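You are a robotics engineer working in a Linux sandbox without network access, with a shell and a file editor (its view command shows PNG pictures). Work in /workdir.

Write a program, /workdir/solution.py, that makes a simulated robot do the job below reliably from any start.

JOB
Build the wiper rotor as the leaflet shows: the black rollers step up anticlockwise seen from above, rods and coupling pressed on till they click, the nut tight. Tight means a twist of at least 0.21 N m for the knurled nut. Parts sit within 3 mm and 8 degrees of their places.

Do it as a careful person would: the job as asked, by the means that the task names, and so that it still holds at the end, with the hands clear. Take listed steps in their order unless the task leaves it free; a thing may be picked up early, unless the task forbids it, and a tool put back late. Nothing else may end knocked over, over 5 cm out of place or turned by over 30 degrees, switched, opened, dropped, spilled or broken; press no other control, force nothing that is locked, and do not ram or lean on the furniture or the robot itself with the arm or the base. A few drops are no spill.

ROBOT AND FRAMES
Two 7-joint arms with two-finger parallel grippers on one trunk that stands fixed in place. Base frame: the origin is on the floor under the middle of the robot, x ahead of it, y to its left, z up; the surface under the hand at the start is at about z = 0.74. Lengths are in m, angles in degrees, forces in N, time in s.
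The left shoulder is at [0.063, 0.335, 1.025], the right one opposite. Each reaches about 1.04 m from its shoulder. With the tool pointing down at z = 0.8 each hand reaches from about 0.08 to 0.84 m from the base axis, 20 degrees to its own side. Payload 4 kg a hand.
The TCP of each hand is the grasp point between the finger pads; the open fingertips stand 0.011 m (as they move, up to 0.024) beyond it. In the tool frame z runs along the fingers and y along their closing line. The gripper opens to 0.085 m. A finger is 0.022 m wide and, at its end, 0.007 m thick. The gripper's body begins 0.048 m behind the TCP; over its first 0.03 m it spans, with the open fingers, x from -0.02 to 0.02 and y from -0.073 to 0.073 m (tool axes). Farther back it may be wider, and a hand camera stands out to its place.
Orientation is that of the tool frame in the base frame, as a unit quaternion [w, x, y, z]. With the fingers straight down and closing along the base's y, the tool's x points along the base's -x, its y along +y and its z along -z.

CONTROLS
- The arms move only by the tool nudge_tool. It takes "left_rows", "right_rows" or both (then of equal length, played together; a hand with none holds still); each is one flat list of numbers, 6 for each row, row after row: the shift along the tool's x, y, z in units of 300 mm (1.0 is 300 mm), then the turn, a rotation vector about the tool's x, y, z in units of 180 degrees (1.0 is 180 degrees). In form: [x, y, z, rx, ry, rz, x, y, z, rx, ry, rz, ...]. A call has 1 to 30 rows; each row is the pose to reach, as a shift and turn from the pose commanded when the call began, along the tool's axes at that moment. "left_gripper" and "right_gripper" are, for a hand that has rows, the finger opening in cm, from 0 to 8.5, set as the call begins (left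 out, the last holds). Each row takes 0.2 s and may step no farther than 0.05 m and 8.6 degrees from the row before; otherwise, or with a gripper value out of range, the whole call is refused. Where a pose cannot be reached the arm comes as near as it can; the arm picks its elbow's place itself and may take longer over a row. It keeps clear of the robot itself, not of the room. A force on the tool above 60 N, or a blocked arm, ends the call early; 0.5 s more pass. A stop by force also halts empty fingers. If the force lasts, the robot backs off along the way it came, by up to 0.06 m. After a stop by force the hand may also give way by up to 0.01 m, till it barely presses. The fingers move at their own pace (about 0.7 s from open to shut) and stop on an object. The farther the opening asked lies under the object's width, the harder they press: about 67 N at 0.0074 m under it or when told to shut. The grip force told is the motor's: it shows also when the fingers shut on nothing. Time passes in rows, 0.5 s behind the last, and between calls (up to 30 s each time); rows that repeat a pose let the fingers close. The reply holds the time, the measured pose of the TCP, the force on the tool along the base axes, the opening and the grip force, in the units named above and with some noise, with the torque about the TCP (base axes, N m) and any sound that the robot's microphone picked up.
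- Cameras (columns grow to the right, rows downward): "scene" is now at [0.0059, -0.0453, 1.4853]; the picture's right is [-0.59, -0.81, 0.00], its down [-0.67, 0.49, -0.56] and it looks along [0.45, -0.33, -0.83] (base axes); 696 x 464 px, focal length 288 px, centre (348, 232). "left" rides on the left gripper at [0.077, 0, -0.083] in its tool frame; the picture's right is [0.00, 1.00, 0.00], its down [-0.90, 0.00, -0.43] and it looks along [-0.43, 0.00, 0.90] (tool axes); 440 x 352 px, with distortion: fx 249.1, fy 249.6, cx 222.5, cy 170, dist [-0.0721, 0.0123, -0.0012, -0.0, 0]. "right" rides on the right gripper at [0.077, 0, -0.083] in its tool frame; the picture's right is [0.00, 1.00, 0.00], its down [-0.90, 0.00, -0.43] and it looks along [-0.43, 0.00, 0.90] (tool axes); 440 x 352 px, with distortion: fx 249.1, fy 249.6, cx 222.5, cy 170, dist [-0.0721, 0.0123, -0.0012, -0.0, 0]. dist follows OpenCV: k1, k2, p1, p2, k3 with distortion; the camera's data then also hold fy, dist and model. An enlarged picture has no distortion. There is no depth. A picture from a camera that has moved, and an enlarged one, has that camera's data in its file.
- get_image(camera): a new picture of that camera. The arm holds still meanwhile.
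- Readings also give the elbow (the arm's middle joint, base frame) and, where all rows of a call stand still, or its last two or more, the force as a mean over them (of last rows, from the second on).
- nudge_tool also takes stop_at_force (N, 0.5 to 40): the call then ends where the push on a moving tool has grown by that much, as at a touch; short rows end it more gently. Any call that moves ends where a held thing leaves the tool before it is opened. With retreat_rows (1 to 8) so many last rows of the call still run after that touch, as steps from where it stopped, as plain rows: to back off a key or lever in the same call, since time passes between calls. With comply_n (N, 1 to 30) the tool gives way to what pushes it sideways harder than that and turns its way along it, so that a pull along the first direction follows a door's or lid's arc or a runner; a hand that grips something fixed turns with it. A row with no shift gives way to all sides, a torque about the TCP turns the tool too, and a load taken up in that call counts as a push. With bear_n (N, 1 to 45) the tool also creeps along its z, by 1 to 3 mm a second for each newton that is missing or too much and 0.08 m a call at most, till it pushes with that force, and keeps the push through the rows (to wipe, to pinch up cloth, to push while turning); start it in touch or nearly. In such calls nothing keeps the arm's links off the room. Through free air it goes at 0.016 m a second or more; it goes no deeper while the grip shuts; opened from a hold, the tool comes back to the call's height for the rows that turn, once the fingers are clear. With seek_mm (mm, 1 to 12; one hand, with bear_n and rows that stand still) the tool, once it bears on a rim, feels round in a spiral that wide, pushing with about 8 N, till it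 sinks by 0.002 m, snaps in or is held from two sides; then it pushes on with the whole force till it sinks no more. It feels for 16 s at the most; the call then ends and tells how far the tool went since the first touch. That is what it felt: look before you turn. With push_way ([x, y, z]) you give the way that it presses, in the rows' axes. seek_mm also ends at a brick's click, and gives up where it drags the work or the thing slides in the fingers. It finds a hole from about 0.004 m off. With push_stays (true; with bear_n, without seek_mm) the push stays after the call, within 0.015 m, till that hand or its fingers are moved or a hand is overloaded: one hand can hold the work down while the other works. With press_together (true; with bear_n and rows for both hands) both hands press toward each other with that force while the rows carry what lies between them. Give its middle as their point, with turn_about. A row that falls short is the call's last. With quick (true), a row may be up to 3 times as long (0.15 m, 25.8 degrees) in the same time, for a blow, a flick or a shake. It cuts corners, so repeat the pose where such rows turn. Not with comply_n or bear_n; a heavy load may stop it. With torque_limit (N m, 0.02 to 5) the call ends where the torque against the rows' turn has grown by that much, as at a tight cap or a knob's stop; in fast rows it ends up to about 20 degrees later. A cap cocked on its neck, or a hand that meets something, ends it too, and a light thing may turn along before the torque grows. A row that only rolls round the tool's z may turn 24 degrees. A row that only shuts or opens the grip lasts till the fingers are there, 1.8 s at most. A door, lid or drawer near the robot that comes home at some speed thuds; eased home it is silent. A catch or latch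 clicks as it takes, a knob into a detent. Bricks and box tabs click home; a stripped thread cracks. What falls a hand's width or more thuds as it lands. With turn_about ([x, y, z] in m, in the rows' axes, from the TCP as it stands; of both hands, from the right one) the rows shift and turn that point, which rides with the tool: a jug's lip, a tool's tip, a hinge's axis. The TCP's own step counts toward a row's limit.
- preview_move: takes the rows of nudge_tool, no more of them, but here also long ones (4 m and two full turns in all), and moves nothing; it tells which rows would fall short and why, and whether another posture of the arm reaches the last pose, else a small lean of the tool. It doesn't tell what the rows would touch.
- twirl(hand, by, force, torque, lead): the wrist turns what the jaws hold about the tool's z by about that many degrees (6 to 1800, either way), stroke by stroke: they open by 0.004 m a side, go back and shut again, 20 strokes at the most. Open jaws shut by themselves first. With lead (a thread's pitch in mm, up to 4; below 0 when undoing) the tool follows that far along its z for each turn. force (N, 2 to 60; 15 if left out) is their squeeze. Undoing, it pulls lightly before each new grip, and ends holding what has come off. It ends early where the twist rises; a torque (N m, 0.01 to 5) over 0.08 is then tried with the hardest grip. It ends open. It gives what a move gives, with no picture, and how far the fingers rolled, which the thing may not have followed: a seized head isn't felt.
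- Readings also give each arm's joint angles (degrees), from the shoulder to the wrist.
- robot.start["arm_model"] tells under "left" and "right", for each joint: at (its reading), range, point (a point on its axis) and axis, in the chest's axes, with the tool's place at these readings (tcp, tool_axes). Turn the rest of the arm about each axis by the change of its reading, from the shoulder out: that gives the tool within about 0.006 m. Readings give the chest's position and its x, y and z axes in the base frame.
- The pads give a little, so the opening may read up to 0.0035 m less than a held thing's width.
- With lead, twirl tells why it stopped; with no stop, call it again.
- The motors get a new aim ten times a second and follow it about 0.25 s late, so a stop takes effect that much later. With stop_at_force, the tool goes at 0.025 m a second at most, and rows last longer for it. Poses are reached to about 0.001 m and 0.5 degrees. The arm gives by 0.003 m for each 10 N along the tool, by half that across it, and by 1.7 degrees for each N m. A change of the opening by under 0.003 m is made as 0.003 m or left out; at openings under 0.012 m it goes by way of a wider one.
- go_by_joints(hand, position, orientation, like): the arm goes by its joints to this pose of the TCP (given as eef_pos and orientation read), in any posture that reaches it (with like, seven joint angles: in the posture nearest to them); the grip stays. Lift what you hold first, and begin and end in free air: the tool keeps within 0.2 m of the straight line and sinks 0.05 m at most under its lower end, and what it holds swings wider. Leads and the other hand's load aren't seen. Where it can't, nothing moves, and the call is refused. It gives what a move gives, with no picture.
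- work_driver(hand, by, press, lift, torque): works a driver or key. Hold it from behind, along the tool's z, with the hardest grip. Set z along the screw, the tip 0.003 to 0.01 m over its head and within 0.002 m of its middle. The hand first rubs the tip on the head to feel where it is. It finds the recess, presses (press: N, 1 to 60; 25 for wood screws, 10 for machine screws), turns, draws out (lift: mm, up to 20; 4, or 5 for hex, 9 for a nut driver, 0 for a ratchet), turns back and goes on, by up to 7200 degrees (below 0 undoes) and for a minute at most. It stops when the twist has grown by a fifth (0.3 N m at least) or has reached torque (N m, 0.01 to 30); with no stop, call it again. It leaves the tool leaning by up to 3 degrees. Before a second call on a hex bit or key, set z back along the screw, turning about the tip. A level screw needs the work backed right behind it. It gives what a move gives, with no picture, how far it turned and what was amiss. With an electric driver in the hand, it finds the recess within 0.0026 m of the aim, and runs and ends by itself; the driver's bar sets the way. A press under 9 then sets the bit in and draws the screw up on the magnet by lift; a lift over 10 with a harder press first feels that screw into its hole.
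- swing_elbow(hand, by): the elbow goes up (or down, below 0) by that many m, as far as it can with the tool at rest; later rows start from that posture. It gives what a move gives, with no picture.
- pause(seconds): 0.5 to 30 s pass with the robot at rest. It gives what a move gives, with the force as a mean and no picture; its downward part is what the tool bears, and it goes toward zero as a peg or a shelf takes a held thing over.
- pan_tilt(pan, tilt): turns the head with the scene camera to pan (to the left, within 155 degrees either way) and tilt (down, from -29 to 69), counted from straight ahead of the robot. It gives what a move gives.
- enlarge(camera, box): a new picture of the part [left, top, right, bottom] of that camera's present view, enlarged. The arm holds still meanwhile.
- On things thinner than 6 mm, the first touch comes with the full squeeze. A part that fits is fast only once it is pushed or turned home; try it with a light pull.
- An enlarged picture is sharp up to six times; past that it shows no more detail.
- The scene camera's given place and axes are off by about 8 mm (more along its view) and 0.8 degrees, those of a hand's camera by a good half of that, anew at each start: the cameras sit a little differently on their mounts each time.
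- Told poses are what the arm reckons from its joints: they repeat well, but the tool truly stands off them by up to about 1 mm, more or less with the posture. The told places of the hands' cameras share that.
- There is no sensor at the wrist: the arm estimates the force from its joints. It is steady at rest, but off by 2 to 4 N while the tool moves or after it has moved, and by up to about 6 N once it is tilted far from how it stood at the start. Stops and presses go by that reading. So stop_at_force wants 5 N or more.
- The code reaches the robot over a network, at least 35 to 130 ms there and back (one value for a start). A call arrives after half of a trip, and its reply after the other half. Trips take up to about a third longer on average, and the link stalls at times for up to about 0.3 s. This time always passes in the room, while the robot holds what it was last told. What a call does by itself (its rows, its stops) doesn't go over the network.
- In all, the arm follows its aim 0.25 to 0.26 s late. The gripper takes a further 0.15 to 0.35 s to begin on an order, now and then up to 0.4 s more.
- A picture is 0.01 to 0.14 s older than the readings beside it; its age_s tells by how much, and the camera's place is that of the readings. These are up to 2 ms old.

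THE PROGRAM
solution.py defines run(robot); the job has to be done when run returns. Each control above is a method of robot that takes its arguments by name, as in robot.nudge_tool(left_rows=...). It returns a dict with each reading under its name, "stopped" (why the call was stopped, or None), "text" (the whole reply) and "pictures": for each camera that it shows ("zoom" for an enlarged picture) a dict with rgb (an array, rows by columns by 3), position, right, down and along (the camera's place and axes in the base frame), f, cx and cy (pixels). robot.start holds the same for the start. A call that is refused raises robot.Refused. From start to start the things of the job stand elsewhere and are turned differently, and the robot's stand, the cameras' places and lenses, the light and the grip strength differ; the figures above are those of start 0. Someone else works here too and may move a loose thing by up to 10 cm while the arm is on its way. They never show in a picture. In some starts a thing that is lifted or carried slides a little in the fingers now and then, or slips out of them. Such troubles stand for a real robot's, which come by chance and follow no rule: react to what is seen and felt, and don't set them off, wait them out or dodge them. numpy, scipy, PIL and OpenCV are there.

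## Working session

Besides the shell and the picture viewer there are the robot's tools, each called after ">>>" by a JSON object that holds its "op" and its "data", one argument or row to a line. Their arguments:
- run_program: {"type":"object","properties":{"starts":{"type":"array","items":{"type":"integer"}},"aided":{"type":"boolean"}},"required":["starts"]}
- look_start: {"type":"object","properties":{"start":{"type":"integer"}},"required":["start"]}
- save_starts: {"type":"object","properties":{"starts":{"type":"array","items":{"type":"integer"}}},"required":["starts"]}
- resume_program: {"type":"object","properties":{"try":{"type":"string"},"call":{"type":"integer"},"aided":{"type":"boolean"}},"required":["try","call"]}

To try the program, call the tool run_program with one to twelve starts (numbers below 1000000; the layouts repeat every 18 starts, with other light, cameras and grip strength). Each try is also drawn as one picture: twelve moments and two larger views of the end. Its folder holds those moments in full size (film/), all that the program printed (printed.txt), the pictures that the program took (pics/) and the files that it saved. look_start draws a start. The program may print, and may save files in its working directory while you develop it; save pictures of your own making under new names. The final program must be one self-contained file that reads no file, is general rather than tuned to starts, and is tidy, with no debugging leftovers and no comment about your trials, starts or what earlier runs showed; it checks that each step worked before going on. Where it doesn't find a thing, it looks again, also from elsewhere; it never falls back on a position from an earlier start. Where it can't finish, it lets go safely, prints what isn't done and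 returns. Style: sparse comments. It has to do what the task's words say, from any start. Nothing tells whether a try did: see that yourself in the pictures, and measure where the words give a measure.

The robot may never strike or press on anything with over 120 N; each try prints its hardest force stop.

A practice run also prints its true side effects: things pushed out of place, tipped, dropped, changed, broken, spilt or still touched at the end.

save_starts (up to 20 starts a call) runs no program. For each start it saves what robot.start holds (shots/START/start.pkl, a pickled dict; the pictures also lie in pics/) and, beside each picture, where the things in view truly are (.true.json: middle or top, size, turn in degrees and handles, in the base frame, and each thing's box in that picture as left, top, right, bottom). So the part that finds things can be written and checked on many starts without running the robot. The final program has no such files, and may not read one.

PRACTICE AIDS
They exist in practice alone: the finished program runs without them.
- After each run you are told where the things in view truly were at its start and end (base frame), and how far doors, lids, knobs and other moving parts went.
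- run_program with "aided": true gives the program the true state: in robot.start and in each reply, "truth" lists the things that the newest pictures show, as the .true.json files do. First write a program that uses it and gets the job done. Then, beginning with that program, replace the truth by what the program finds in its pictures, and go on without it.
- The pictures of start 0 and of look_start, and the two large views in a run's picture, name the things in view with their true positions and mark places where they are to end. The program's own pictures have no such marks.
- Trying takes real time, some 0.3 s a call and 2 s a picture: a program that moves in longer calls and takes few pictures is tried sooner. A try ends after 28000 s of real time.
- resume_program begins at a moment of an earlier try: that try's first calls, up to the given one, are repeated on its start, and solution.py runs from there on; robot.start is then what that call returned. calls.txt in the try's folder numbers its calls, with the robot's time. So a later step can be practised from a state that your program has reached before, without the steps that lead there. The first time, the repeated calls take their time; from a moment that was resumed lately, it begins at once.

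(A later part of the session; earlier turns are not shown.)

```bash
cd /workdir && cat src/c_find.py src/d_hand.py
```

```text
# ---------------------------------------------------------------- finding

class Part:
    def __init__(self, kind, pose, merit=1.0):
        self.kind, self.pose, self.merit = kind, pose, merit

    @property
    def screen(self):
        return self.kind.shape, self.pose


def tint(view, points):
    """Lightness, redness and yellowness at the points, compared with the mat."""
    colour = view.colour(points)
    if colour is None:
        return None
    ratio = np.log((colour + 3) / (view.mat + 3))
    return ratio.mean(), ratio[0] - ratio[1], ratio[1] - ratio[2]


def has_colour(view, kind, pose):
    if not kind.colour:
        return True
    seen = tint(view, pose(circle(0, 0, kind.height, kind.face, 24)[0]))
    return seen is not None and seen[1] > 0.05 and all(low <= v <= high for v, (low, high) in zip(seen[::2], kind.colour))


def mat_share(view, points):
    """The share of the visible points that are as green as the mat."""
    points = points[view.shows(points, 1)]
    if len(points) < 5:
        return 0.0
    red, green, _ = sample(view.log, view.pixel(points)[None])[0].T
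    return float(np.mean(green - red > 0.45 * np.log((view.mat[1] + 20) / (view.mat[0] + 20))))


def best_yaw(view, shape, p, screens=()):
    pose = view.search(shape, [upright(p, a) for a in range(0, 120, 4)], level_grid(2, 1), 2, screens)
    return fit([view], shape, pose, (3, 3, 0, 0, 0, 5), screens=screens)


def sight_rotor(view, shape):
    found = []
    for _, p in TopView(view, BENCH + 12).match(*flat_outline(DISC, 12), 0.25):
        pose = best_yaw(view, shape, vec(p[0], p[1], BENCH))
        if view.shows(pose(np.array(SOCKETS) + 12 * UP)).all():
            found.append((view.support(shape, pose, slack=0.8), pose))
    return max(found, key=lambda f: f[0], default=(0.0, None))


def sight_rack(view):
    top, found = TopView(view, BENCH + RACK_TOP), []
    points, along = flat_outline(RACK, RACK_TOP)
    for yaw in range(-9, 10, 3):
        R = turn(UP * yaw)
        found += [(score, upright((p[0], p[1], BENCH), yaw)) for score, p in top.match(points @ R.T, along @ R.T, 0.3)]
    for score, pose in sorted(found, key=lambda f: -f[0]):
        face = pose(grid((1, 0, 0), (0, 1, 0), 12, 72, 6) + RACK_TOP * UP)
        if view.shows(face).all() and mat_share(view, face) < 0.3 and mat_share(view, pose(segment((-45, -70, 0), (-45, 70, 0), 5)[0])) > 0.4:
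            return score, fit([view], RACK, pose, (3, 3, 0, 0, 0, 3))
    return 0.0, None


def sight_parts(view, kinds, screens):
    """The parts of these kinds that stand on the mat."""
    found, tops = [], {}
    for kind in kinds:
        level = kind.shape.rims[0][2]
        if level not in tops:
            tops[level] = TopView(view, BENCH + level)
        for score, p in tops[level].match(*flat_outline(kind.shape, level), kind.least):
            pose = upright((p[0], p[1], BENCH))
            if not has_colour(view, kind, pose) or mat_share(view, pose(circle(0, 0, 0, kind.width / 2 + 12, 36)[0])) < 0.3:
                continue
            if kind is SPIDER:
                pose = best_yaw(view, kind.shape, pose.p)
                if view.support(Shape(kind.shape.rims[2:]), pose, slack=0.8) < 0.5:
                    continue
            found.append(Part(kind, pose, score))
    parts, screens = [], list(screens)
    for part in sorted(found, key=lambda f: -f.merit - (f.kind in (SPIDER, DISH))):
        behind = view.ground(view.pixel(part.pose.p + part.kind.height * UP), BENCH)[None]
        if not any(shape.hides(pose.local(behind), pose.local(view.eye.p))[0] for shape, pose in screens):
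            parts.append(part)
            screens.append(part.screen)
    return parts

# ---------------------------------------------------------------- moving

SHOULDERS = {'right': vec(60, -330, 1025), 'left': vec(60, 330, 1025)}
UPPER_ARM, FOREARM, WRIST_TO_TCP = 420.8, 314.3, 309.5
PALM = -48.0


def tip_reach(opening):
    """How far the fingertips stand beyond the TCP."""
    return float(np.interp(opening, [0, 26, 42, 54, 70, 85], [24, 23.2, 21.6, 19.7, 16, 11]))


def gripper_boxes(opening):
    half, tip = opening / 2, tip_reach(opening)
    boxes = [((-14, -42, -105), (14, 42, PALM)), ((-38, -38, -300), (38, 38, -104)),
             ((-57, -21, -129), (-30, 21, -87)), ((63, -17, -123), (103, 17, -86)),
             ((30, -8, -134), (70, 8, -107)), ((30, -46, -170), (86, 46, -137)), ((-65, -65, -380), (65, 65, -230))]
    finger = [((-11, half, tip - 38), (11, half + 7.5, tip)), ((-9, half + 7, tip - 42), (9, half + 13.5, tip - 6)),
              ((-14.5, half, tip - 47), (14.5, half + 16, tip - 38)), ((-14.5, half, tip - 60), (14.5, half + 37, tip - 46)),
              ((-20, min(half, 14), -90), (20, half + 15, tip - 60)), ((-12, 40, -98), (12, max(70, half + 40), tip - 66))]
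    for (x0, y0, z0), (x1, y1, z1) in finger:
        boxes += [((x0, y0, z0), (x1, y1, z1)), ((x0, -y1, z0), (x1, -y0, z1))]
    return np.array(boxes, float)


def posture(tool):
    """With the elbow up: shoulder-to-wrist distance, the wrist's bend and its roll (joint 7)."""
    d = tool.p - WRIST_TO_TCP * tool.R[:, 2] - SHOULDERS['right']
    span = norm(d)
    inner = np.arccos(np.clip((span ** 2 + FOREARM ** 2 - UPPER_ARM ** 2) / (2 * span * FOREARM), -1, 1))
    pitch = np.arcsin(d[2] / span) - inner
    forearm = np.cos(pitch) * heading(bearing(d)) + np.sin(pitch) * UP
    hinge = tool.R.T @ np.cross(forearm, tool.R[:, 2])
    bend = np.degrees(np.arccos(np.clip(forearm @ tool.R[:, 2], -1, 1)))
    swivel = np.degrees(np.arccos(np.clip(tool.R @ hinge @ heading(bearing(d) + 90) / (norm(hinge) + 1e-9), -1, 1)))
    return span, bend, float(np.degrees(np.arctan2(hinge[0], -hinge[1]))), swivel


class Chain:
    """The arm's joints, from the robot's own model."""

    def __init__(self, start, side):
        model, chest = start['arm_model'][side], 1000 * vec(*start['chest position'])
        self.at, self.axes = vec(*model['at']), np.array(model['axis'])
        self.points = 1000 * np.array(model['point']) + chest
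        self.tool = Pose(1000 * vec(*model['tcp']) + chest, Rotation.from_matrix(np.array(model['tool_axes']).T).as_matrix())

    def forward(self, angles):
        pose, points, axes = Pose(), [], []
        for point, axis, angle in zip(self.points, self.axes, angles - self.at):
            points.append(pose(point))
            axes.append(pose.R @ axis)
            R = turn(axis * angle)
            pose = pose * Pose(point - R @ point, R)
        return pose * self.tool, np.array(points), np.array(axes)

    def solve(self, goal):
        """Joint angles for a pose, with the elbow up."""
        angles = vec(bearing(goal.p - self.points[0]), 25, 0, 85, 0, 70, posture(goal)[2])
        free = [0, 1, 3, 4, 5, 6]
        for _ in range(40):
            tool, points, axes = self.forward(angles)
            error = np.r_[goal.p - tool.p, 300 * np.radians(turn_of(goal.R @ tool.R.T))]
            J = np.vstack([np.cross(axes, tool.p - points).T, 300 * axes.T])[:, free]
            step = np.degrees(np.linalg.solve(J.T @ J + 100 * np.eye(6), J.T @ error))
            angles[free] += step * min(1, 15 / (np.abs(step).max() + 1e-9))
            if np.abs(step).max() < 0.05:
                break
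        return angles

    def swing(self, start, goal):
        """The tool's poses as all the joints turn evenly from start to goal."""
        count = 2 + int(max(np.abs(goal - start)[:6].max() / 2.5, abs(goal[6] - start[6]) / 8))
        return [self.forward(angles)[0] for angles in np.linspace(start, goal, count)]


def eased(poses, pace=1.0):
    """Rows along a path of closely spaced poses, starting and ending gently."""
    costs = [max(norm(b.p - a.p) / 45, norm(turn_of(a.R.T @ b.R)) / 7.8, 1e-6) for a, b in zip(poses, poses[1:])]
    marks = np.r_[0, np.cumsum(costs)] / pace
    count = int(np.ceil(max(1.35 * marks[-1], min(3, 8 * marks[-1]), 1)))
    speed = np.minimum(1, np.minimum(np.arange(count) + 0.8, count - np.arange(count) - 0.2) / (0.25 * count))
    rows = []
    for mark in np.cumsum(speed) / speed.sum() * marks[-1]:
        i = min(np.searchsorted(marks, mark), len(poses) - 1)
        a, b, t = poses[i - 1], poses[i], (mark - marks[i - 1]) / (marks[i] - marks[i - 1])
        rows.append(Pose(a.p + t * (b.p - a.p), a.R @ turn(t * turn_of(a.R.T @ b.R))))
    return rows


class Hand:
    def __init__(self, robot, side):
        self.robot, self.side = robot, side
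        self.chain = Chain(robot.start, side)
        self.bias = np.zeros(3)
        self.trim = np.zeros(6)
        self.heard = ''
        self.read(robot.start)

    def read(self, reply):
        w, x, y, z = reply[self.side + '_orientation']
        self.reply = reply
        self.tool = Pose(1000 * vec(*reply[self.side + '_eef_pos']) + self.bias, Rotation.from_quat([x, y, z, w]).as_matrix())
        self.opening = 1000 * reply[self.side + '_opening']
        self.force = vec(*reply[self.side + '_force'])
        self.torque = vec(*reply[self.side + '_ft_torque'])
        self.joints = vec(*reply[self.side + '_joint angles'])
        self.heard += ' '.join(line for line in reply['text'].splitlines() if line.startswith('heard'))
        return reply['stopped']

    def play(self, rows, grip=None, **options):
        """Goes through the poses, one a row; returns why it was stopped, or None."""
        if grip is not None:
            options[self.side + '_gripper'] = float(np.clip(grip, 0, 85)) / 10
        origin = self.tool
        for first in range(0, len(rows), 30):
            numbers, last = [], np.zeros(3)
            for pose in rows[first:first + 30]:
                step = origin.inverse() * pose
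                short = turn_of(step.R)
                last = min(short, short * (1 - 360 / max(norm(short), 1e-6)), key=lambda v: norm(v - last))
                numbers += [float(v) for v in np.r_[step.p / 300, last / 180]]
            stopped = self.read(self.robot.nudge_tool(**{self.side + '_rows': numbers}, **options))
            if stopped:
                return stopped
            origin = pose
        return None

    def go(self, goal, pace=1.0, rest=0, **options):
        return self.play(eased([self.tool, goal], pace) + [goal] * rest, **options)

    def grip(self, opening):
        return self.play([self.tool] * 2, grip=opening)

    def bear(self, force, rows=4, **options):
        """Presses straight down with that force."""
        return self.play([self.tool] * rows, bear_n=force, push_way=[float(v) for v in -UP @ self.tool.R], **options)

    def let_go(self, opening):
        """Takes the push off first, so that the hand doesn't dive as the fingers open."""
        if self.force[2] > 5:
            self.bear(2, rows=6)
        self.grip(opening)

    def jump(self, goal):
        """Goes by the joints, which keeps the elbow up; rows would swing it towards the wall as the wrist rolls."""
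        x, y, z, w = Rotation.from_matrix(goal.R).as_quat()
        return self.read(self.robot.go_by_joints(
            hand=self.side, position=[float(v) for v in (goal.p - self.bias) / 1000],
            orientation=[float(v) for v in (w, x, y, z)], like=[float(v) for v in self.chain.solve(goal)]))

    def snap(self, box):
        view = View(self.robot.enlarge(camera=self.side, box=[int(round(v)) for v in box])['pictures']['zoom'], self.trim)
        view.boxes = np.delete(gripper_boxes(self.opening), range(1, 7), 0)
        self.bias = self.bias + view.tool.p - self.tool.p
        self.tool = view.tool
        return view

    def look(self, points, margin=10.0):
        """An enlarged picture that holds the points, with margin round them."""
        d = (self.tool * MOUNT.varied(self.trim)).local(np.atleast_2d(points))
        depth = np.maximum(d[:, 2:], 30)
        uv = d[:, :2] / depth
        uv = LENS_CENTRE + LENS_F * uv / (1 + 0.06 * np.minimum((uv ** 2).sum(1, keepdims=True), 1))
        pad = margin * LENS_F / depth
        low, high = np.clip((uv - pad).min(0), 0, FRAME), np.clip((uv + pad).max(0), 0, FRAME)
        size = vec(*FRAME) * np.clip(((high - low) / FRAME).max(), 0.2, 1)
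        low = np.clip((low + high - size) / 2, 0, FRAME - size)
        return self.snap([*low, *(low + size)])
```

```bash
cd /workdir && cat src/e_plan.py; sed -n 1,330p src/f_job.py
```

```text
# ---------------------------------------------------------------- planning

CORNERS = np.array([(i, j, k) for i in (0, 1) for j in (0, 1) for k in (0, 1)])


def extent(R, boxes):
    """How far the boxes reach from the TCP towards -x, -y and -z."""
    return -(boxes[:, CORNERS, [0, 1, 2]].reshape(-1, 3) @ R.T).min(0)


def lowest(tool, boxes, cloud, margin):
    """The least height of the TCP over this spot at which the boxes clear the cloud."""
    near = cloud[np.linalg.norm(cloud[:, :2] - tool.p[:2], axis=1) < 140 + 300 * norm(tool.R[:2, 2])]
    q, d = tool.local(near)[:, None], 1e-9 - tool.R[2]
    a, b = (boxes[:, 0] - margin - q) / d, (boxes[:, 1] + margin - q) / d
    enter, leave = np.minimum(a, b).max(-1), np.maximum(a, b).min(-1)
    return tool.p[2] + leave[enter < leave].max(initial=-1000)


def strain(tool):
    """A cost for awkward postures; infinite beyond the arm's reach."""
    span, bend, roll, swivel = posture(tool)
    if not (249 < span < 727 and 12 < bend < 114 and abs(roll) < 165 and swivel < 85):
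        return np.inf
    return max(0, span - 695, 290 - span) / 12 + max(0, bend - 100, 25 - bend) / 10 + 0.4 * (roll / 120) ** 4


def within_reach(tool):
    """The same TCP, with the tool leant as far as the arm needs."""
    for _ in range(60):
        span, bend = posture(tool)[:2]
        way = 1 if span > 727 or bend > 114 else -1 if span < 249 or bend < 12 else 0
        if not way:
            break
        tool = Pose(tool.p, turn(way * heading(bearing(tool.p - SHOULDERS['right']) - 90)) @ tool.R)
    return tool


def outward(p):
    """The yaw at which the wrist's roll is in the middle of its range."""
    return bearing(p - SHOULDERS['right']) + 180


def sweep(start, goal):
    """Poses from start to goal; the wrist rolls the way that keeps it within its range."""
    yaws = [bearing(pose.R[:, 1]) - 90 for pose in (start, goal)]
    leans = [tool_axes(yaw).T @ pose.R for yaw, pose in zip(yaws, (start, goal))]
    rolls = [wrap(yaw - outward(pose.p)) for yaw, pose in zip(yaws, (start, goal))]
    change = turn_of(leans[0].T @ leans[1])
    poses = []
    for t in np.linspace(0, 1, 2 + int(max(norm(goal.p - start.p) / 15, abs(rolls[1] - rolls[0]) / 5, norm(change) / 4))):
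        p = start.p + t * (goal.p - start.p)
        poses.append(Pose(p, tool_axes(outward(p) + rolls[0] + t * (rolls[1] - rolls[0])) @ leans[0] @ turn(t * change)))
    return poses


def taut(heights):
    """The lowest arch that lies on or above all the heights."""
    out = np.array(heights, float)
    for i in range(len(out)):
        for j in range(i + 2, len(out)):
            out[i:j + 1] = np.maximum(out[i:j + 1], np.linspace(heights[i], heights[j], j - i + 1))
    return out


def route(start, goal, boxes, cloud, wall, floor):
    """Poses from over the start to over the goal that pass above everything."""
    poses = sweep(start, goal)
    heights = np.linspace(max(floor, start.p[2]), max(floor, goal.p[2]), len(poses))
    for _ in range(5):
        poses = [within_reach(Pose((pose.p[0], pose.p[1], z), pose.R)) for pose, z in zip(poses, heights)]
        poses = [pose.shifted((0, max(0, wall + extent(pose.R, boxes)[1] - pose.p[1]), 0)) for pose in poses]
        needed = np.array([max(lowest(pose, boxes, cloud, 18), BENCH + 50 + extent(pose.R, boxes)[2]) for pose in poses])
        if (needed < heights + 1).all():
            return poses
        heights = taut(np.maximum(heights, needed))
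    raise Trouble('there is no clear way for the hand')


def longest_leg(hand, poses, boxes, cloud, wall, floor):
    """The index of a pose far along the route that one even turn of the joints reaches clear of everything."""
    def clear(pose):
        _, side, under = extent(pose.R, boxes)
        return pose.p[1] - side > wall - 5 and pose.p[2] > max(floor - 10, BENCH + 41 + under, lowest(pose, boxes, cloud, 9))

    last = len(poses) - 1
    while last:
        angles = hand.chain.solve(poses[last])
        if abs(angles[0] - hand.joints[0]) < 75 and all(map(clear, hand.chain.swing(hand.joints, angles)[1:-1])):
            break
        last = last * 2 // 3
    return last


def grasp_pose(kind, foot, yaw, tilt):
    """The tool as it grips a part that stands at foot."""
    R, slope = tool_axes(yaw, tilt), abs(np.sin(np.radians(tilt)))
    aside = np.clip(tilt / 2.5, -8, 8) * (kind.height < 15)
    touch = foot + UP * (kind.pinch + (11 - abs(aside)) * slope)
    return Pose(touch - R @ (aside, 0, tip_reach(kind.width)), R)

# ---------------------------------------------------------------- the job

TILTS = (0, -6, 6, -12, 12, -18, 18, -25, 25, -32, 32)
YAWS = range(0, 360, 10)
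GAP = 14.0        # how much wider than a part the fingers come down
HOVER = 22.0
TIGHT = 0.21
TRIM_SPREAD = vec(3, 3, 5, 0.5, 0.5, 0.5)
SCANS = [[(320, -170), (470, -170), (620, -170)],
         [(600, 30), (450, 30), (300, 30), (300, -330), (450, -330), (600, -330)]]


class Seat:
    """A place on the rotor: where the part's foot ends, and the height at which it first engages."""

    def __init__(self, name, kind, foot, entry):
        self.name, self.kind, self.foot, self.entry = name, kind, foot, entry
        self.rise = entry - foot[2]


def seats():
    """All the seats, in the leaflet's order; the sockets are counted anticlockwise."""
    rod_top = ROD_FOOT + ROD.height
    out = [Seat(f'guide rod {name}', ROD, s + ROD_FOOT * UP, SOCKET_TOP) for name, s in zip('ABC', SOCKETS)]
    out += [Seat(f'thrust ring on rod {name}', RING, s + SOCKET_TOP * UP, rod_top) for name, s in zip('ABC', SOCKETS)]
    stacks = [SOCKET_TOP + RING.height] * 3
    for layer in range(3):
        for k, (name, s) in enumerate(zip('ABC', SOCKETS)):
            kind = BLACK if k == layer else WHITE
            out.append(Seat(f'{kind.label} in layer {layer + 1} of rod {name}', kind, s + stacks[k] * UP, rod_top))
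            stacks[k] += kind.height
    height = SHOULDER
    for kind in (SPIDER, DISH, NUT):
        out.append(Seat(kind.label, kind, height * UP, SHAFT_TOP))
        height += kind.height
    return out + [Seat(COUPLING.label, COUPLING, COUPLING_FOOT * UP, SHAFT_TOP)]


class Job:
    def __init__(self, robot):
        self.robot = robot
        self.hand, self.spare = Hand(robot, 'right'), Hand(robot, 'left')
        self.rotor = self.rack = None
        self.held = None      # its pose is in the tool's frame
        self.parts, self.fitted = [], []
        self.wound = 0.0      # how far the nut has been turned

    # -- what is where

    def built(self, without=None):
        return sum((seat.kind.shape.at(*seat.foot) for seat in self.fitted if seat is not without), DISC + BOSSES + SHAFT)

    def screens(self, without=None):
        out = [(self.built(without), self.rotor)] if self.rotor else []
        out += [(RACK, self.rack)] if self.rack else []
        return out + ([(self.held.kind.shape, self.hand.tool * self.held.pose)] if self.held else [])

    def cloud(self, without=None):
        out = [np.zeros((0, 3))] + [part.pose(part.kind.hull) for part in self.parts if part is not without]
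        if self.rotor:
            out.append(self.rotor(self.built().tops()))
        if self.rack:
            out.append(self.rack(FURNITURE))
        return np.vstack(out)

    def wall(self):
        return self.rack.p[1] + WALL if self.rack else -480.0

    def boxes(self, opening=0):
        boxes = gripper_boxes(max(opening, self.hand.opening))
        if self.held:
            points = self.held.pose(self.held.kind.hull)
            boxes = np.concatenate([boxes, [(points.min(0), points.max(0))]])
        return boxes

    def left_over(self, kind):
        return kind.count - sum(seat.kind is kind for seat in self.fitted) - bool(self.held and self.held.kind is kind)

    # -- getting about

    def above_shaft(self, tool):
        least = BENCH + SHAFT_TOP + 14 + extent(tool.R, gripper_boxes(self.hand.opening))[2]
        return tool.shifted(UP * max(0.0, least - tool.p[2]))

    def travel(self, goal, grip=None, high=False):
        """Up, over everything and down; if high, the whole way lies above the shaft, wherever the rotor may be now."""
        hand = self.hand
        room = self.boxes(grip or 0), self.cloud(), self.wall(), self.above_shaft(goal).p[2] if high else 0
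        first, *poses = route(hand.tool, goal, *room)
        stopped = None
        if norm(first.p - hand.tool.p) > 3 or abs((grip or hand.opening) - hand.opening) > 3:
            stopped = hand.go(first, 0.8, grip=grip)
        while poses and not stopped:
            last = longest_leg(hand, poses, *room)
            try:
                stopped = hand.jump(poses[last])
            except self.robot.Refused:
                stopped = hand.play(eased([hand.tool] + poses[:last + 1], 0.8))
            del poses[:last + 1]
        if not stopped and (norm(goal.p - hand.tool.p) > 6 or norm(turn_of(goal.R.T @ hand.tool.R)) > 2):
            stopped = hand.go(goal, 0.8)
        if stopped:
            raise Trouble('the move was cut short')
        if norm(hand.tool.p - goal.p) > 8:
            raise Trouble('the hand fell short of its goal')

    def carry(self, goal):
        """Keeps the held part low over the mat until it is near the rotor."""
        away = (self.hand.tool.p - self.rotor.p) * (1, 1, 0)
        height = 50 + extent(goal.R, self.boxes())[2]
        low = Pose(self.rotor.p + away * min(1, 215 / norm(away)) + height * UP, goal.R)
        cost, short = self.crowding(low, self.boxes(), self.cloud(), 0)
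        if cost < np.inf and not short and self.hand.tool.p[2] < low.p[2] + 20:
            self.travel(low)
        self.travel(goal, high=True)

    def lift(self, height):
        self.hand.go(within_reach(self.hand.tool.shifted(height * UP)), 0.5)

    def crowding(self, tool, boxes, cloud, rise):
        """The cost of a tool pose that is reached from rise above, and how far short of it the hand has to stop."""
        cost = strain(tool) + strain(tool.shifted(rise * UP))
        if cost == np.inf or tool.p[1] - extent(tool.R, boxes)[1] < self.wall():
            return np.inf, 0.0
        short, roomy = (max(0.0, lowest(tool, boxes, cloud, margin) - tool.p[2]) for margin in (3, 9))
        return cost + short / 25 + min(roomy - short, 25) / 10, short

    def viewpoint(self, target, distance, roll, tilt):
        """A tool pose above the shaft's height from which the camera looks at target, or None."""
        R = tool_axes(outward(target) + roll, tilt)
        tool = within_reach(self.above_shaft(Pose(target - distance * R @ MOUNT.R[:, 2] - R @ MOUNT.p, R)))
        cost, short = self.crowding(tool, self.boxes(), self.cloud(), 0)
        return tool if cost < 7 and not short else None

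    # -- looking round

    def survey(self, spots):
        views = []
        for x, y in spots:
            self.travel(within_reach(Pose((x, y, BENCH + 380), tool_axes(180, -8))), None if self.held else 85)
            views += [self.hand.snap(box) for box in ([0, 0, 250, 200], [190, 0, 440, 200])]
        return views

    def find_rotor(self, views):
        support, pose = max((sight_rotor(view, self.built()) for view in views), key=lambda f: f[0])
        if support > 0.5:
            self.rotor = upright(pose.p, self.rotor.yaw + wrap(pose.yaw - self.rotor.yaw, 120)) if self.rotor else pose
        return support > 0.5

    def find_rack(self, views):
        score, pose = max((sight_rack(view) for view in views), key=lambda f: f[0])
        if score > 0.55:
            self.rack = pose
        return score > 0.55

    def measure_rotor(self, play, turns):
        """The rotor's pose as seen from where the hand is, or None; play is how far the camera may be off."""
        built, screens = self.built(), self.screens()[1:]
        view = self.hand.look(self.rotor(DISC.tops()), 8 + 3 * play)
        for yaws in turns:
            poses = [self.rotor * upright((0, 0, 0), yaw) for yaw in yaws]
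            pose = view.search(built, poses, level_grid(5 + 2 * play, 0.8), 0.8, screens)
            pose = fit([view], built, pose, (3, 3, play, 0, 0, 2), screens=screens)
            if view.support(built, pose, screens) > 0.5 and view.support(marks(built), pose, screens) > 0.4:
                return view, pose
        return None

    def see_rotor(self, play=1.0):
        sighting = self.measure_rotor(play, ([0], range(-30, 31, 2)))
        if sighting:
            return sighting
        if not self.find_rotor([self.hand.snap([0, 0, *FRAME])]) and not any(self.find_rotor(self.survey(s)) for s in SCANS):
            raise GiveUp('the rotor cannot be found')
        raise Trouble('the rotor is not where it was')

    def take_stock(self, views):
        """Lists the loose parts that stand on the mat; returns whether all were seen."""
        clusters = []
        kinds = [kind for kind in LOOSE if self.left_over(kind)]
        for view in views:
            for part in sight_parts(view, kinds, self.screens()):
                x, y, _ = self.rack.local(part.pose.p)
                same = [c for c in clusters if c[0].kind is part.kind and norm(c[0].pose.p - part.pose.p) < 15]
                if same:
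                    same[0].append(part)
                elif x < LEAFLET_FOOT or y < LEAFLET_END:
                    clusters.append([part])
        parts = [Part(c[0].kind, max(c, key=lambda p: p.merit).pose, sum(p.merit ** 2 for p in c)) for c in clusters]
        self.parts = [part for part in self.parts if part.kind is ROD]
        for kind in kinds:
            self.parts += sorted((p for p in parts if p.kind is kind), key=lambda p: -p.merit)[:self.left_over(kind)]
        return all(sum(p.kind is kind and p.merit > 0.4 for p in self.parts) == self.left_over(kind) for kind in kinds)

    def look_round(self):
        views = []
        for spots in SCANS:
            views += self.survey(spots)
            self.find_rotor(views)
            if self.take_stock(views):
                break
        return views

    def calibrate(self):
        """Finds how the camera sits on its mount from pictures of the rotor's disc."""
        sightings = []
        for roll, tilt in ((-100, -20), (-50, 8), (0, -28), (50, 8), (100, -20), (20, -10), (-30, -15), (-70, 0), (-130, 0)):
            goal = self.viewpoint(self.rotor.p + 12 * UP, 320, roll, tilt)
            if goal and len(sightings) < 5:
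                self.travel(goal, high=True)
                sightings.append(self.see_rotor(6))
        if len(sightings) < 2:
            raise GiveUp('the rotor is out of reach')
        views, poses = zip(*sightings)

        def misfit(x):
            gaps = [view.told.varied(x[:6])(view.eye.local(pose.p)) - x[6:] for view, pose in zip(views, poses)]
            return np.r_[2 * np.ravel(gaps), x[:6] / TRIM_SPREAD, x[8] - BENCH]

        x = least_squares(misfit, np.r_[np.zeros(6), self.rotor.p]).x
        rotor, trim = fit(views, self.built(), upright(x[6:], poses[0].yaw), (5, 5, 1, 0, 0, 3),
                          trim=x[:6], trim_spread=TRIM_SPREAD)
        if min(view.support(self.built(), rotor) for view in views) < 0.6:
            self.rotor = poses[-1]
            raise Trouble('the pictures of the rotor do not agree')
        self.rotor, self.hand.trim = rotor, trim

    def prepare(self):
        self.spare.go(Pose((400, 400, BENCH + 380), tool_axes(30)))
        home = Pose((430, -170, BENCH + 380), tool_axes(190, -8))
        try:
            self.hand.jump(home)
        except self.robot.Refused:
            self.travel(home, high=True)
        views = []
        for spots in SCANS:
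            views += self.survey(spots)
            if self.find_rotor(views) and self.find_rack(views):
                break
        else:
            raise GiveUp('the rotor or the rod rack cannot be found')
        self.parts = [Part(ROD, upright(self.rack(slot))) for slot in RACK_SLOTS]
        first = self.rotor
        self.insist('calibrating the camera', self.calibrate)
        for view in views:
            view.eye = view.told.varied(self.hand.trim)
        self.find_rack(views)
        self.parts = [Part(ROD, upright(self.rack(slot))) for slot in RACK_SLOTS]
        if norm(self.rotor.p - first.p) > 20 or not self.take_stock(views):
            self.look_round()

    # -- choosing grips

    def seated(self, seat, yaw, grip, rise=0.0):
        return self.rotor * upright(seat.foot + rise * UP, yaw) * grip.inverse()

    def placing(self, grip, seat, cloud):
        """For a part held at grip: the cost of the best way onto its seat, its yaw there and how far it slides."""
        kind = seat.kind
        boxes, built = gripper_boxes(kind.width + 10), self.built()
        rise = seat.rise + HOVER
        heights = (seat.rise + 2, rise + kind.height / 2, rise + kind.height, kind.height + 2)
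        watched = np.vstack([circle(*(seat.foot + z * UP), 9, 4)[0] for z in heights])
        options = [(np.inf, 0, 0.0)]
        for yaw in range(0, 360, 120) if kind is SPIDER else YAWS:
            tool = self.seated(seat, yaw, grip)
            cost, short = self.crowding(tool, boxes, cloud, rise)
            if cost < np.inf and short <= kind.slide:
                eye = self.rotor.local(tool(MOUNT.p)) + rise * UP
                cost += 10 * built.hides(watched, eye).mean()
                if kind is ROD:
                    cost += 0.6 * (1 - np.cos(np.radians(bearing(eye - seat.foot) - bearing(seat.foot))))
                options.append((cost, yaw, short))
        return min(options)

    def stroke(self, seat):
        """The tilt, first yaw and length of the strokes that turn the nut."""
        foot, boxes, cloud = self.rotor(seat.foot), gripper_boxes(NUT.width + 10), self.cloud()
        yaws, options = outward(foot) + np.arange(150, -151, -10), [(np.inf, 0, 0, 0)]
        for tilt in TILTS[:9]:
            costs = [self.crowding(grasp_pose(NUT, foot, yaw, tilt), boxes, cloud, 35) for yaw in yaws]
            costs = [np.inf if short else cost for cost, short in costs]
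            options += [(max(costs[i:i + n + 1]) + abs(tilt) / 6 + 36 / n, tilt, yaws[i], 10 * n)
                        for n in (4, 6, 8, 10, 12) for i in range(len(yaws) - n)]
        if min(options)[0] == np.inf:
            raise GiveUp('there is no room to turn the nut')
        return min(options)[1:]

    def choose_grasp(self, part, seat, finely=False):
        """The cost, yaw and tilt of the grip that best suits both the part's place and its seat."""
        kind, cloud, built = part.kind, self.cloud(without=part), self.built()
        boxes = np.concatenate([gripper_boxes(kind.width + GAP), gripper_boxes(kind.width)[7:9]])
        top = self.rotor.local(part.pose.p + kind.height * UP)[None]
        best = (np.inf, 0, 0)
        for tilt in sorted(range(-39, 37, 3), key=abs) if finely else TILTS:
            onward = None
            for yaw in range(0, 360, 4 if finely else 10) if abs(tilt) / 12 < best[0] else ():
                tool = grasp_pose(kind, part.pose.p, yaw, tilt)
                cost, short = self.crowding(tool, boxes, cloud, 55)
                cost += abs(tilt) / 12 + 0.1 * (tilt > 0)
                if short > 0 or cost >= best[0]:
                    continue
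                cost += 3 * built.hides(top, self.rotor.local(tool(MOUNT.p) + 45 * UP))[0]
                if onward is None or kind is SPIDER:
                    onward = self.placing(tool.inverse() * part.pose, seat, cloud)[0]
                best = min(best, (cost + onward, yaw, tilt))
        return best if finely or best[0] < np.inf else self.choose_grasp(part, seat, True)

    # -- picking

    def fetch(self, seat):
        for looked in (False, True):
            parts = sorted((p for p in self.parts if p.kind is seat.kind), key=lambda p: norm(p.pose.p - self.rotor.p))
            for part in parts:
                cost, yaw, tilt = self.choose_grasp(part, seat)
                if cost < np.inf:
                    return self.pick(part, yaw, tilt)
            if not looked:
                self.look_round()
        raise Trouble(f'no {seat.kind.label} is to be had')

    def pick(self, part, yaw, tilt):
        hand, kind, shape = self.hand, part.kind, part.kind.shape
        depth = kind.height - kind.pinch
        self.travel(grasp_pose(kind, part.pose.p, yaw, tilt).shifted(UP * (depth + 25)), grip=kind.width + GAP)
        screens, tops = self.screens(), part.pose(shape.tops())
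        view = hand.look(np.vstack([tops, tops - min(60, kind.height) * UP]), 16)
        pose = upright(part.pose.p, part.pose.yaw if kind is SPIDER else yaw)
        pose = fit([view], shape, view.search(shape, [pose], level_grid(10, 0.7), 0.7, screens), (2, 2, 0.7, 0, 0, 4), screens=screens)
        if view.support(shape, pose, screens) < 0.5 or not has_colour(view, kind, pose):
```

```bash
cd /workdir && sed -n 330,600p src/f_job.py; cat dev/full.py dev/debug.py dev/build.sh dev/load.py
```

```text
        if view.support(shape, pose, screens) < 0.5 or not has_colour(view, kind, pose):
            self.parts.remove(part)
            self.look_round()
            raise Trouble(f'the {kind.label} is not where it was')
        part.pose = pose
        tool = grasp_pose(kind, pose.p, yaw, tilt)
        hand.go(tool.shifted(UP * (depth + 5)))
        hand.go(tool, stop_at_force=9)
        if hand.tool.p[2] > tool.p[2] + 2.5:
            self.lift(depth + 20)
            self.look_round()
            raise Trouble('the fingers met something')
        self.close_on(part)

    def close_on(self, part):
        hand, kind = self.hand, part.kind
        hand.grip(0)
        if not kind.width - 4.5 < hand.opening < kind.width + 2.5:
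            hand.grip(kind.width + GAP)
            self.lift(kind.height - kind.pinch + 20)
            self.look_round()
            raise Trouble(f'the fingers did not close on the {kind.label}')
        self.parts.remove(part)
        grip = hand.tool.inverse() * part.pose
        self.held = Part(kind, grip.shifted((0, -grip.p[1], 0)))
        self.lift(45 if kind is ROD else 25)
        self.confirm_hold()

    def confirm_hold(self):
        if self.hand.opening < self.held.kind.width - 5:
            raise Trouble(f'the {self.held.kind.label} has left the fingers')

    def see_held(self, widely=False):
        """Measures how the part sits in the fingers; returns how well the picture bears that out."""
        kind, shape = self.held.kind, self.held.kind.shape
        view = self.hand.look((self.hand.tool * self.held.pose)(kind.hull), 22 if widely else 12)
        last = view.tool * self.held.pose
        spread = (2, 2, 2, 3, 3, 4) if kind is SPIDER else (2, 0.5, 2, 0.5, 3, 0)
        pose = fit([view], shape, last, spread)
        if widely:
            pivot, needed = view.tool((0, 0, 12)), view.support(shape, pose) + 0.05
            turned = [Pose(pivot, turn(a * view.tool.R[:, 1])) * last.shifted(-pivot) for a in np.arange(-24, 25, 1.5)]
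            for across in (0, -4, 4):
                shifts = grid(last.R[:, 2], view.tool.R[:, 1], 24, 1, 0.5) + across * view.tool.R[:, 0]
                other = fit([view], shape, view.search(shape, turned, shifts, 0.7), spread)
                if view.support(shape, other) > needed:
                    pose, needed = other, view.support(shape, other) + 0.05
        support = view.support(shape, pose)
        if support > (0.45 if widely else 0.72):
            self.held.pose = view.tool.inverse() * pose
        return support

    def inspect(self):
        """Measures the held part beside the rotor, with the mat behind it."""
        tool = self.hand.tool
        asides = [within_reach(tool.shifted(120 * heading(bearing(tool.R[:, 1]) + a))) for a in (0, 180, -40, 220)]
        for aside in sorted(asides, key=lambda t: round(self.crowding(t, self.boxes(), self.cloud(), 0)[0] / 3, 0))[:2]:
            self.travel(aside, high=True)
            if self.see_held(widely=True) > 0.45:
                return
        raise Trouble(f'the {self.held.kind.label} cannot be made out in the fingers')

    # -- fitting

    def gap(self, seat):
        """How far the held part's foot is above its seat."""
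        return self.rotor.local(self.hand.tool(self.held.pose.p))[2] - seat.foot[2]

    def line_up(self, seat):
        """Brings the held part to just above where it engages; returns its yaw on the rotor and how far it will slide."""
        inspected = False
        for _ in range(5):
            cost, yaw, short = self.placing(self.held.pose, seat, self.cloud())
            if cost == np.inf:
                raise Trouble(f'the {seat.kind.label} cannot be fitted with this grip')
            planned = self.seated(seat, yaw, self.held.pose, seat.rise + HOVER)
            self.carry(within_reach(self.above_shaft(planned)))
            self.rotor = self.see_rotor()[1]
            if not inspected and (self.held.merit < 1 or self.see_held() <= 0.72):
                self.inspect()
                inspected = True
                continue
            change = planned.inverse() * self.seated(seat, yaw, self.held.pose, seat.rise + HOVER)
            if norm(change.p) < 5 and norm(turn_of(change.R)) < 3:
                goal = self.seated(seat, yaw, self.held.pose, seat.rise + 4)
                self.hand.play(eased([self.hand.tool, goal.shifted(12 * UP), goal], 0.5))
                self.confirm_hold()
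                return yaw, short
        raise Trouble(f'the {seat.kind.label} keeps shifting in the fingers')

    def insert(self, seat):
        """Lowers the held part onto the rotor; rods and coupling are pressed till they click."""
        hand, kind = self.hand, seat.kind
        yaw, short = self.line_up(seat)
        hand.heard, self.held.merit = '', 0
        goal = self.seated(seat, yaw, self.held.pose, short or -4)
        engaged = max(short + 3, {ROD: 8, SPIDER: 7, NUT: 14, COUPLING: 11}.get(kind, seat.rise - 12))
        for _ in range(2):
            if self.gap(seat) > engaged:
                hand.go(goal, stop_at_force=7)
        if self.gap(seat) > engaged:
            hand.bear(8, seek_mm=4)
        self.confirm_hold()
        if self.gap(seat) > engaged or kind is ROD and not self.press_home():
            hand.bear(2, rows=6)
            self.lift(seat.rise + HOVER + 10 - self.gap(seat))
            raise Trouble(f'the {kind.label} did not go home')
        hand.let_go(kind.width + 10)
        self.held = None
        self.fitted.append(seat)

    def press_home(self):
        """Presses harder and harder; returns whether it clicked."""
        for force in (14, 21, 28, 36, 45):
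            if not self.clicked():
                self.hand.bear(force)
        return self.clicked()

    def clicked(self):
        return 'snap' in self.hand.heard or 'click' in self.hand.heard

    def press_coupling(self, seat):
        """Presses on the coupling's top with the shut fingertips, which cannot slip as the pads may."""
        hand = self.hand
        self.withdraw()
        hand.grip(0)
        corner = vec(11 * np.clip(-10 * hand.tool.R[2, 0], -1, 1), 0, tip_reach(0))
        touch = Pose(self.rotor(seat.foot + COUPLING.height * UP) - hand.tool.R @ corner, hand.tool.R)
        hand.go(touch.shifted(20 * UP))
        hand.go(touch, stop_at_force=7)
        clicked = self.press_home()
        hand.bear(2, rows=6)
        self.lift(30)
        hand.grip(COUPLING.width + 20)
        if not clicked:
            raise Trouble('the coupling did not click')

    def rotor_follows(self):
        """Whether the rotor has been turned clockwise since it was last measured."""
        sighting = self.measure_rotor(1.0, [range(-30, 5, 2)])
        if sighting is None or wrap(sighting[1].yaw - self.rotor.yaw) > -3.5:
            return False
        self.rotor = sighting[1]
        return True

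    def tighten(self, seat):
        """Turns the nut stroke by stroke till it takes the rotor, pressed onto the mat, along or the pads slip on it."""
        hand = self.hand
        tilt, first, length = self.stroke(seat)

        def at(yaw):
            height = max(0.0, THREAD_RUN - self.wound * THREAD_PITCH / 360)
            return grasp_pose(NUT, self.rotor(seat.foot + height * UP), yaw, tilt)

        def screw(by, push=0.0):
            start, yaw = self.wound, bearing(hand.tool.R[:, 1]) - 90
            origin, rows = hand.tool * at(yaw).inverse(), []
            for angle in np.linspace(0, by, int(np.ceil(by / 8)) + 1)[1:]:
                self.wound = start + angle
                rows.append((origin * at(yaw - angle)).shifted(-push * UP))
            if hand.play(rows):
                raise Trouble('a stroke on the nut was cut short')
            return hand.torque[2]

        self.withdraw()
        self.travel(at(first).shifted(35 * UP), grip=NUT.width + 10)
        self.rotor = self.see_rotor()[1]
        free, twists, twist = [], [], None
        while twist is None:
            if self.wound > THREAD_RUN * 360 / THREAD_PITCH + 1500:
                raise GiveUp('the nut does not come tight')
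            hand.play(eased(sweep(hand.tool, at(first))))
            hand.grip(0)
            if abs(hand.opening - NUT.width) > 4:
                hand.grip(NUT.width + 10)
                raise Trouble('the fingers did not close on the nut')
            near = self.wound + length > THREAD_RUN * 360 / THREAD_PITCH - 250
            if near:
                hand.bear(11)
            for by in [20] * (length // 20) if near else [length]:
                (twists if near else free).append(screw(by, 0 if near else 2))
                rest = np.mean(free or [0])
                if self.rotor_follows():
                    pulls = [screw(2) for _ in range(4)]
                    twist = np.mean(pulls) - rest if self.rotor_follows() else None
                elif len(twists) > 8 and np.mean(twists[-8:]) - rest > 1.1 * TIGHT:
                    twist = np.mean(twists[-8:]) - rest
                if twist is not None:
                    break
            hand.let_go(NUT.width + 10)
        print(f'The nut took a twist of about {twist:.2f} N m.')

    def withdraw(self):
        fingers = gripper_boxes(self.hand.opening)[7:11]
        fingers[:, 0, 1] = fingers[:, 0, 1].min()
        self.lift(max(25.0, lowest(self.hand.tool, fingers, self.cloud(), 8) - self.hand.tool.p[2]))

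    def check(self, seat):
        """Looks for the part on its seat, from several sides if need be."""
        kind, screens = seat.kind, self.screens(without=seat)
        shape = kind.shape if kind in (ROD, COUPLING) else Shape(kind.shape.rims[:2], cores=kind.shape.walls + kind.shape.cores)
        pose = self.rotor * upright(seat.foot)
        tops = pose(circle(0, 0, kind.height + 1, kind.width / 2, 12)[0])
        places = [self.hand.tool] + [self.viewpoint(tops.mean(0), 230, roll, -5) for roll in (0, -50, -100, 50, 100, -140)]
        seen = [p for p in places if p and self.built(seat).hides(self.rotor.local(tops), self.rotor.local(p(MOUNT.p))).mean() < 0.45]
        for place in seen[:3]:
            if place is not places[0]:
                self.travel(place, high=True)
            view = self.hand.look(tops, 16)
            found = fit([view], shape, pose, (0.7, 0.7, 3, 0, 0, 0), screens=screens)
            if view.support(shape, found, screens) > 0.55 and abs(found.p[2] - pose.p[2]) < 6 and has_colour(view, kind, found):
                return
        self.fitted.remove(seat)
        self.look_round()
        if sum(part.kind is kind and part.merit > 0.4 for part in self.parts) == self.left_over(kind):
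            raise Trouble(f'the {kind.label} is not on its seat')
        print(f'{seat.name}: it went on, but cannot be made out')
        self.fitted.append(seat)

    def fit_part(self, seat):
        if seat not in self.fitted:
            if not self.held:
                self.fetch(seat)
            self.insert(seat)
        if seat.kind is NUT:
            self.tighten(seat)
        if seat.kind is COUPLING:
            self.press_coupling(seat)
        self.withdraw()
        self.check(seat)

    # -- the whole job

    def insist(self, name, step, *arguments):
        for _ in range(7):
            try:
                return step(*arguments)
            except (Trouble, self.robot.Refused) as trouble:
                print(f'{name}: {trouble}')
            if self.held and self.hand.opening < self.held.kind.width - 5:
                self.held = None
                self.look_round()
        raise GiveUp(f'{name} keeps failing')

    def build(self):
        self.prepare()
        for seat in seats():
            self.insist(seat.name, self.fit_part, seat)
        self.travel(within_reach(self.hand.tool.shifted(80 * UP)), grip=85)


def run(robot):
    job = Job(robot)
    try:
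        job.build()
        print('The rotor is built.')
    except (GiveUp, Trouble, robot.Refused) as reason:
        print(f'Stopped: {reason}. Not done:', ', '.join(seat.name for seat in seats()[len(job.fitted):]))
_print=print
def print(*a): _print(*a);log('PRINT',*a)
_insist=Job.insist
def _i(self,name,*a):
    log('==',name,'cpu %.0f'%time.process_time());return _insist(self,name,*a)
Job.insist=_i
_cg=Job.choose_grasp
def _c(self,part,seat,*a):
    r=_cg(self,part,seat,*a);log('  grasp',part.pose.p,np.array(r));return r
Job.choose_grasp=_c
_lu=Job.line_up
def _l(self,seat):
    r=_lu(self,seat);log('  lined',np.array(r),'foot',self.rotor.local(self.hand.tool(self.held.pose.p))-seat.foot,'grip',self.held.pose.p);return r
Job.line_up=_l
_gap=Job.gap
def _g(self,seat):
    r=_gap(self,seat);log('  gap %.1f'%r);return r
Job.gap=_g
_rf=Job.rotor_follows
def _f(self):
    y=self.rotor.yaw;r=_rf(self);log('  follows',r,'wound %.0f'%self.wound,'tq %.2f'%self.hand.torque[2],'yaw %.1f'%self.rotor.yaw,self.hand.joints);return r
Job.rotor_follows=_f
_sk=Job.stroke
def _k(self,seat):
    r=_sk(self,seat);log('  stroke',r);return r
Job.stroke=_k
_ts=Job.take_stock
def _s2(self,views):
    r=_ts(self,views);log('  stock',r,'trim',self.hand.trim,' '.join('%s(%d,%d,%.1f)'%(p.kind.label[:5],*p.pose.p[:2],p.merit) for p in self.parts));return r
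Job.take_stock=_s2
_run=run
def run(robot):
    try: _run(robot)
    except Exception: print(traceback.format_exc()[-600:])
    dump()

import pickle,time,sys,traceback
np.set_printoptions(precision=1,suppress=True,linewidth=200)
LOGF=open('log.txt','w'); NPIC=[0]; VIEWS=[]; JOINTS=[]
def log(*a): LOGF.write(' '.join(map(str,a))+'\n');LOGF.flush()
def vdict(v): return dict(rgb=v.rgb,position=v.told.p/1000,right=v.told.R[:,0],down=v.told.R[:,1],along=v.told.R[:,2],f=v.f,cx=v.centre[0]+.5,cy=v.centre[1]+.5)
def overlay(v,items,name,text=''):
    im=np.ascontiguousarray(v.rgb[...,::-1])
    for shape,pose,scr in items:
        X,_=v.outline(shape,pose,scr)
        for u in v.pixel(pose(X)): cv2.circle(im,tuple(np.round(u*16).astype(int)),8,(0,0,255),-1,cv2.LINE_AA,4)
    cv2.putText(im,f'{NPIC[0]} {name} {text}',(4,14),0,.45,(0,255,255),1,cv2.LINE_AA)
    cv2.imwrite(f'o{NPIC[0]:03d}.jpg',im,[1,92]);NPIC[0]+=1
_fit=fit
def fit(views,shape,pose,spread,**k):
    out=_fit(views,shape,pose,spread,**k)
    who=sys._getframe(1).f_code.co_name
    if who not in('best_yaw','sight_rack','<listcomp>','calibrate') and 'trim' not in k:
        v=views[0];sup=v.support(shape,out,k.get('screens',()));d=(k.get('prior') or pose).inverse()*out
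        log(f'  [{NPIC[0]}] fit {who}',out.p,'y %.1f'%out.yaw,'d',d.p,turn_of(d.R),'sup %.2f'%sup,*(['%.2f'%v.support(Shape([r],cores=shape.walls+shape.cores),out) for r in shape.rims[:4]] if who=='see_held' else []))
        overlay(v,[(shape,out,k.get('screens',()))],who,'%.2f'%sup)
    return out
_read=Hand.read; NCALL=[0]
def _r(self,reply):
    s=_read(self,reply)
    snd=[l for l in reply['text'].split('\n') if 'sound' in l.lower() or l.startswith('heard')]
    log(f"{sys._getframe(1).f_code.co_name}<{sys._getframe(2).f_code.co_name}<{sys._getframe(3).f_code.co_name} t={reply['clock']:.1f}",self.tool.p,'F',self.force,'w %.1f g %.0f'%(self.opening,reply[self.side+'_grasp_force']),(s or '')[15:75],*snd,*([self.joints.round().astype(int)] if sys._getframe(1).f_code.co_name=='jump' else []))
    if self.side=='right': JOINTS.append(np.r_[self.tool.p,self.tool.R.ravel(),self.joints,1000*vec(*reply['right_elbow'])])
    return s
Hand.read=_r
_snap=Hand.snap
def _s(self,box):
    v=_snap(self,box);VIEWS.append((NPIC[0],vdict(v),self.trim,self.opening));return v
Hand.snap=_s
def dump(): np.save('joints.npy',np.array(JOINTS));pickle.dump(VIEWS,open('views.pkl','wb'))
#!/bin/bash
cd /workdir; cat src/*.py "$@" > solution.py; python -c "import ast;ast.parse(open('solution.py').read())"
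import glob,pickle,json,sys,time
for _f in sorted(glob.glob('/workdir/src/*.py')): exec(open(_f).read())
sys.path.insert(0,'/workdir/dev')
from mont import mont
np.set_printoptions(precision=2,suppress=True,linewidth=200)
def truth(s):
    th={}
    for c in ['scene','left','right']:
        for t in json.load(open(f'/workdir/shots/{s%18}/pics/000_{c}.true.json'))['things']: th[(t['name'],tuple(t['centre']))]=t
    return list(th.values())
def draw(v,items,k=1):
    im=cv2.resize(v.rgb[...,::-1],None,fx=k,fy=k,interpolation=cv2.INTER_CUBIC)
    for shape,pose in items:
        X,_=v.outline(shape,pose)
        for u in (v.pixel(pose(X))+.5)*k-.5:
            cv2.circle(im,tuple(np.round(u*16).astype(int)),10,(0,0,255),-1,cv2.LINE_AA,4)
    return im
```

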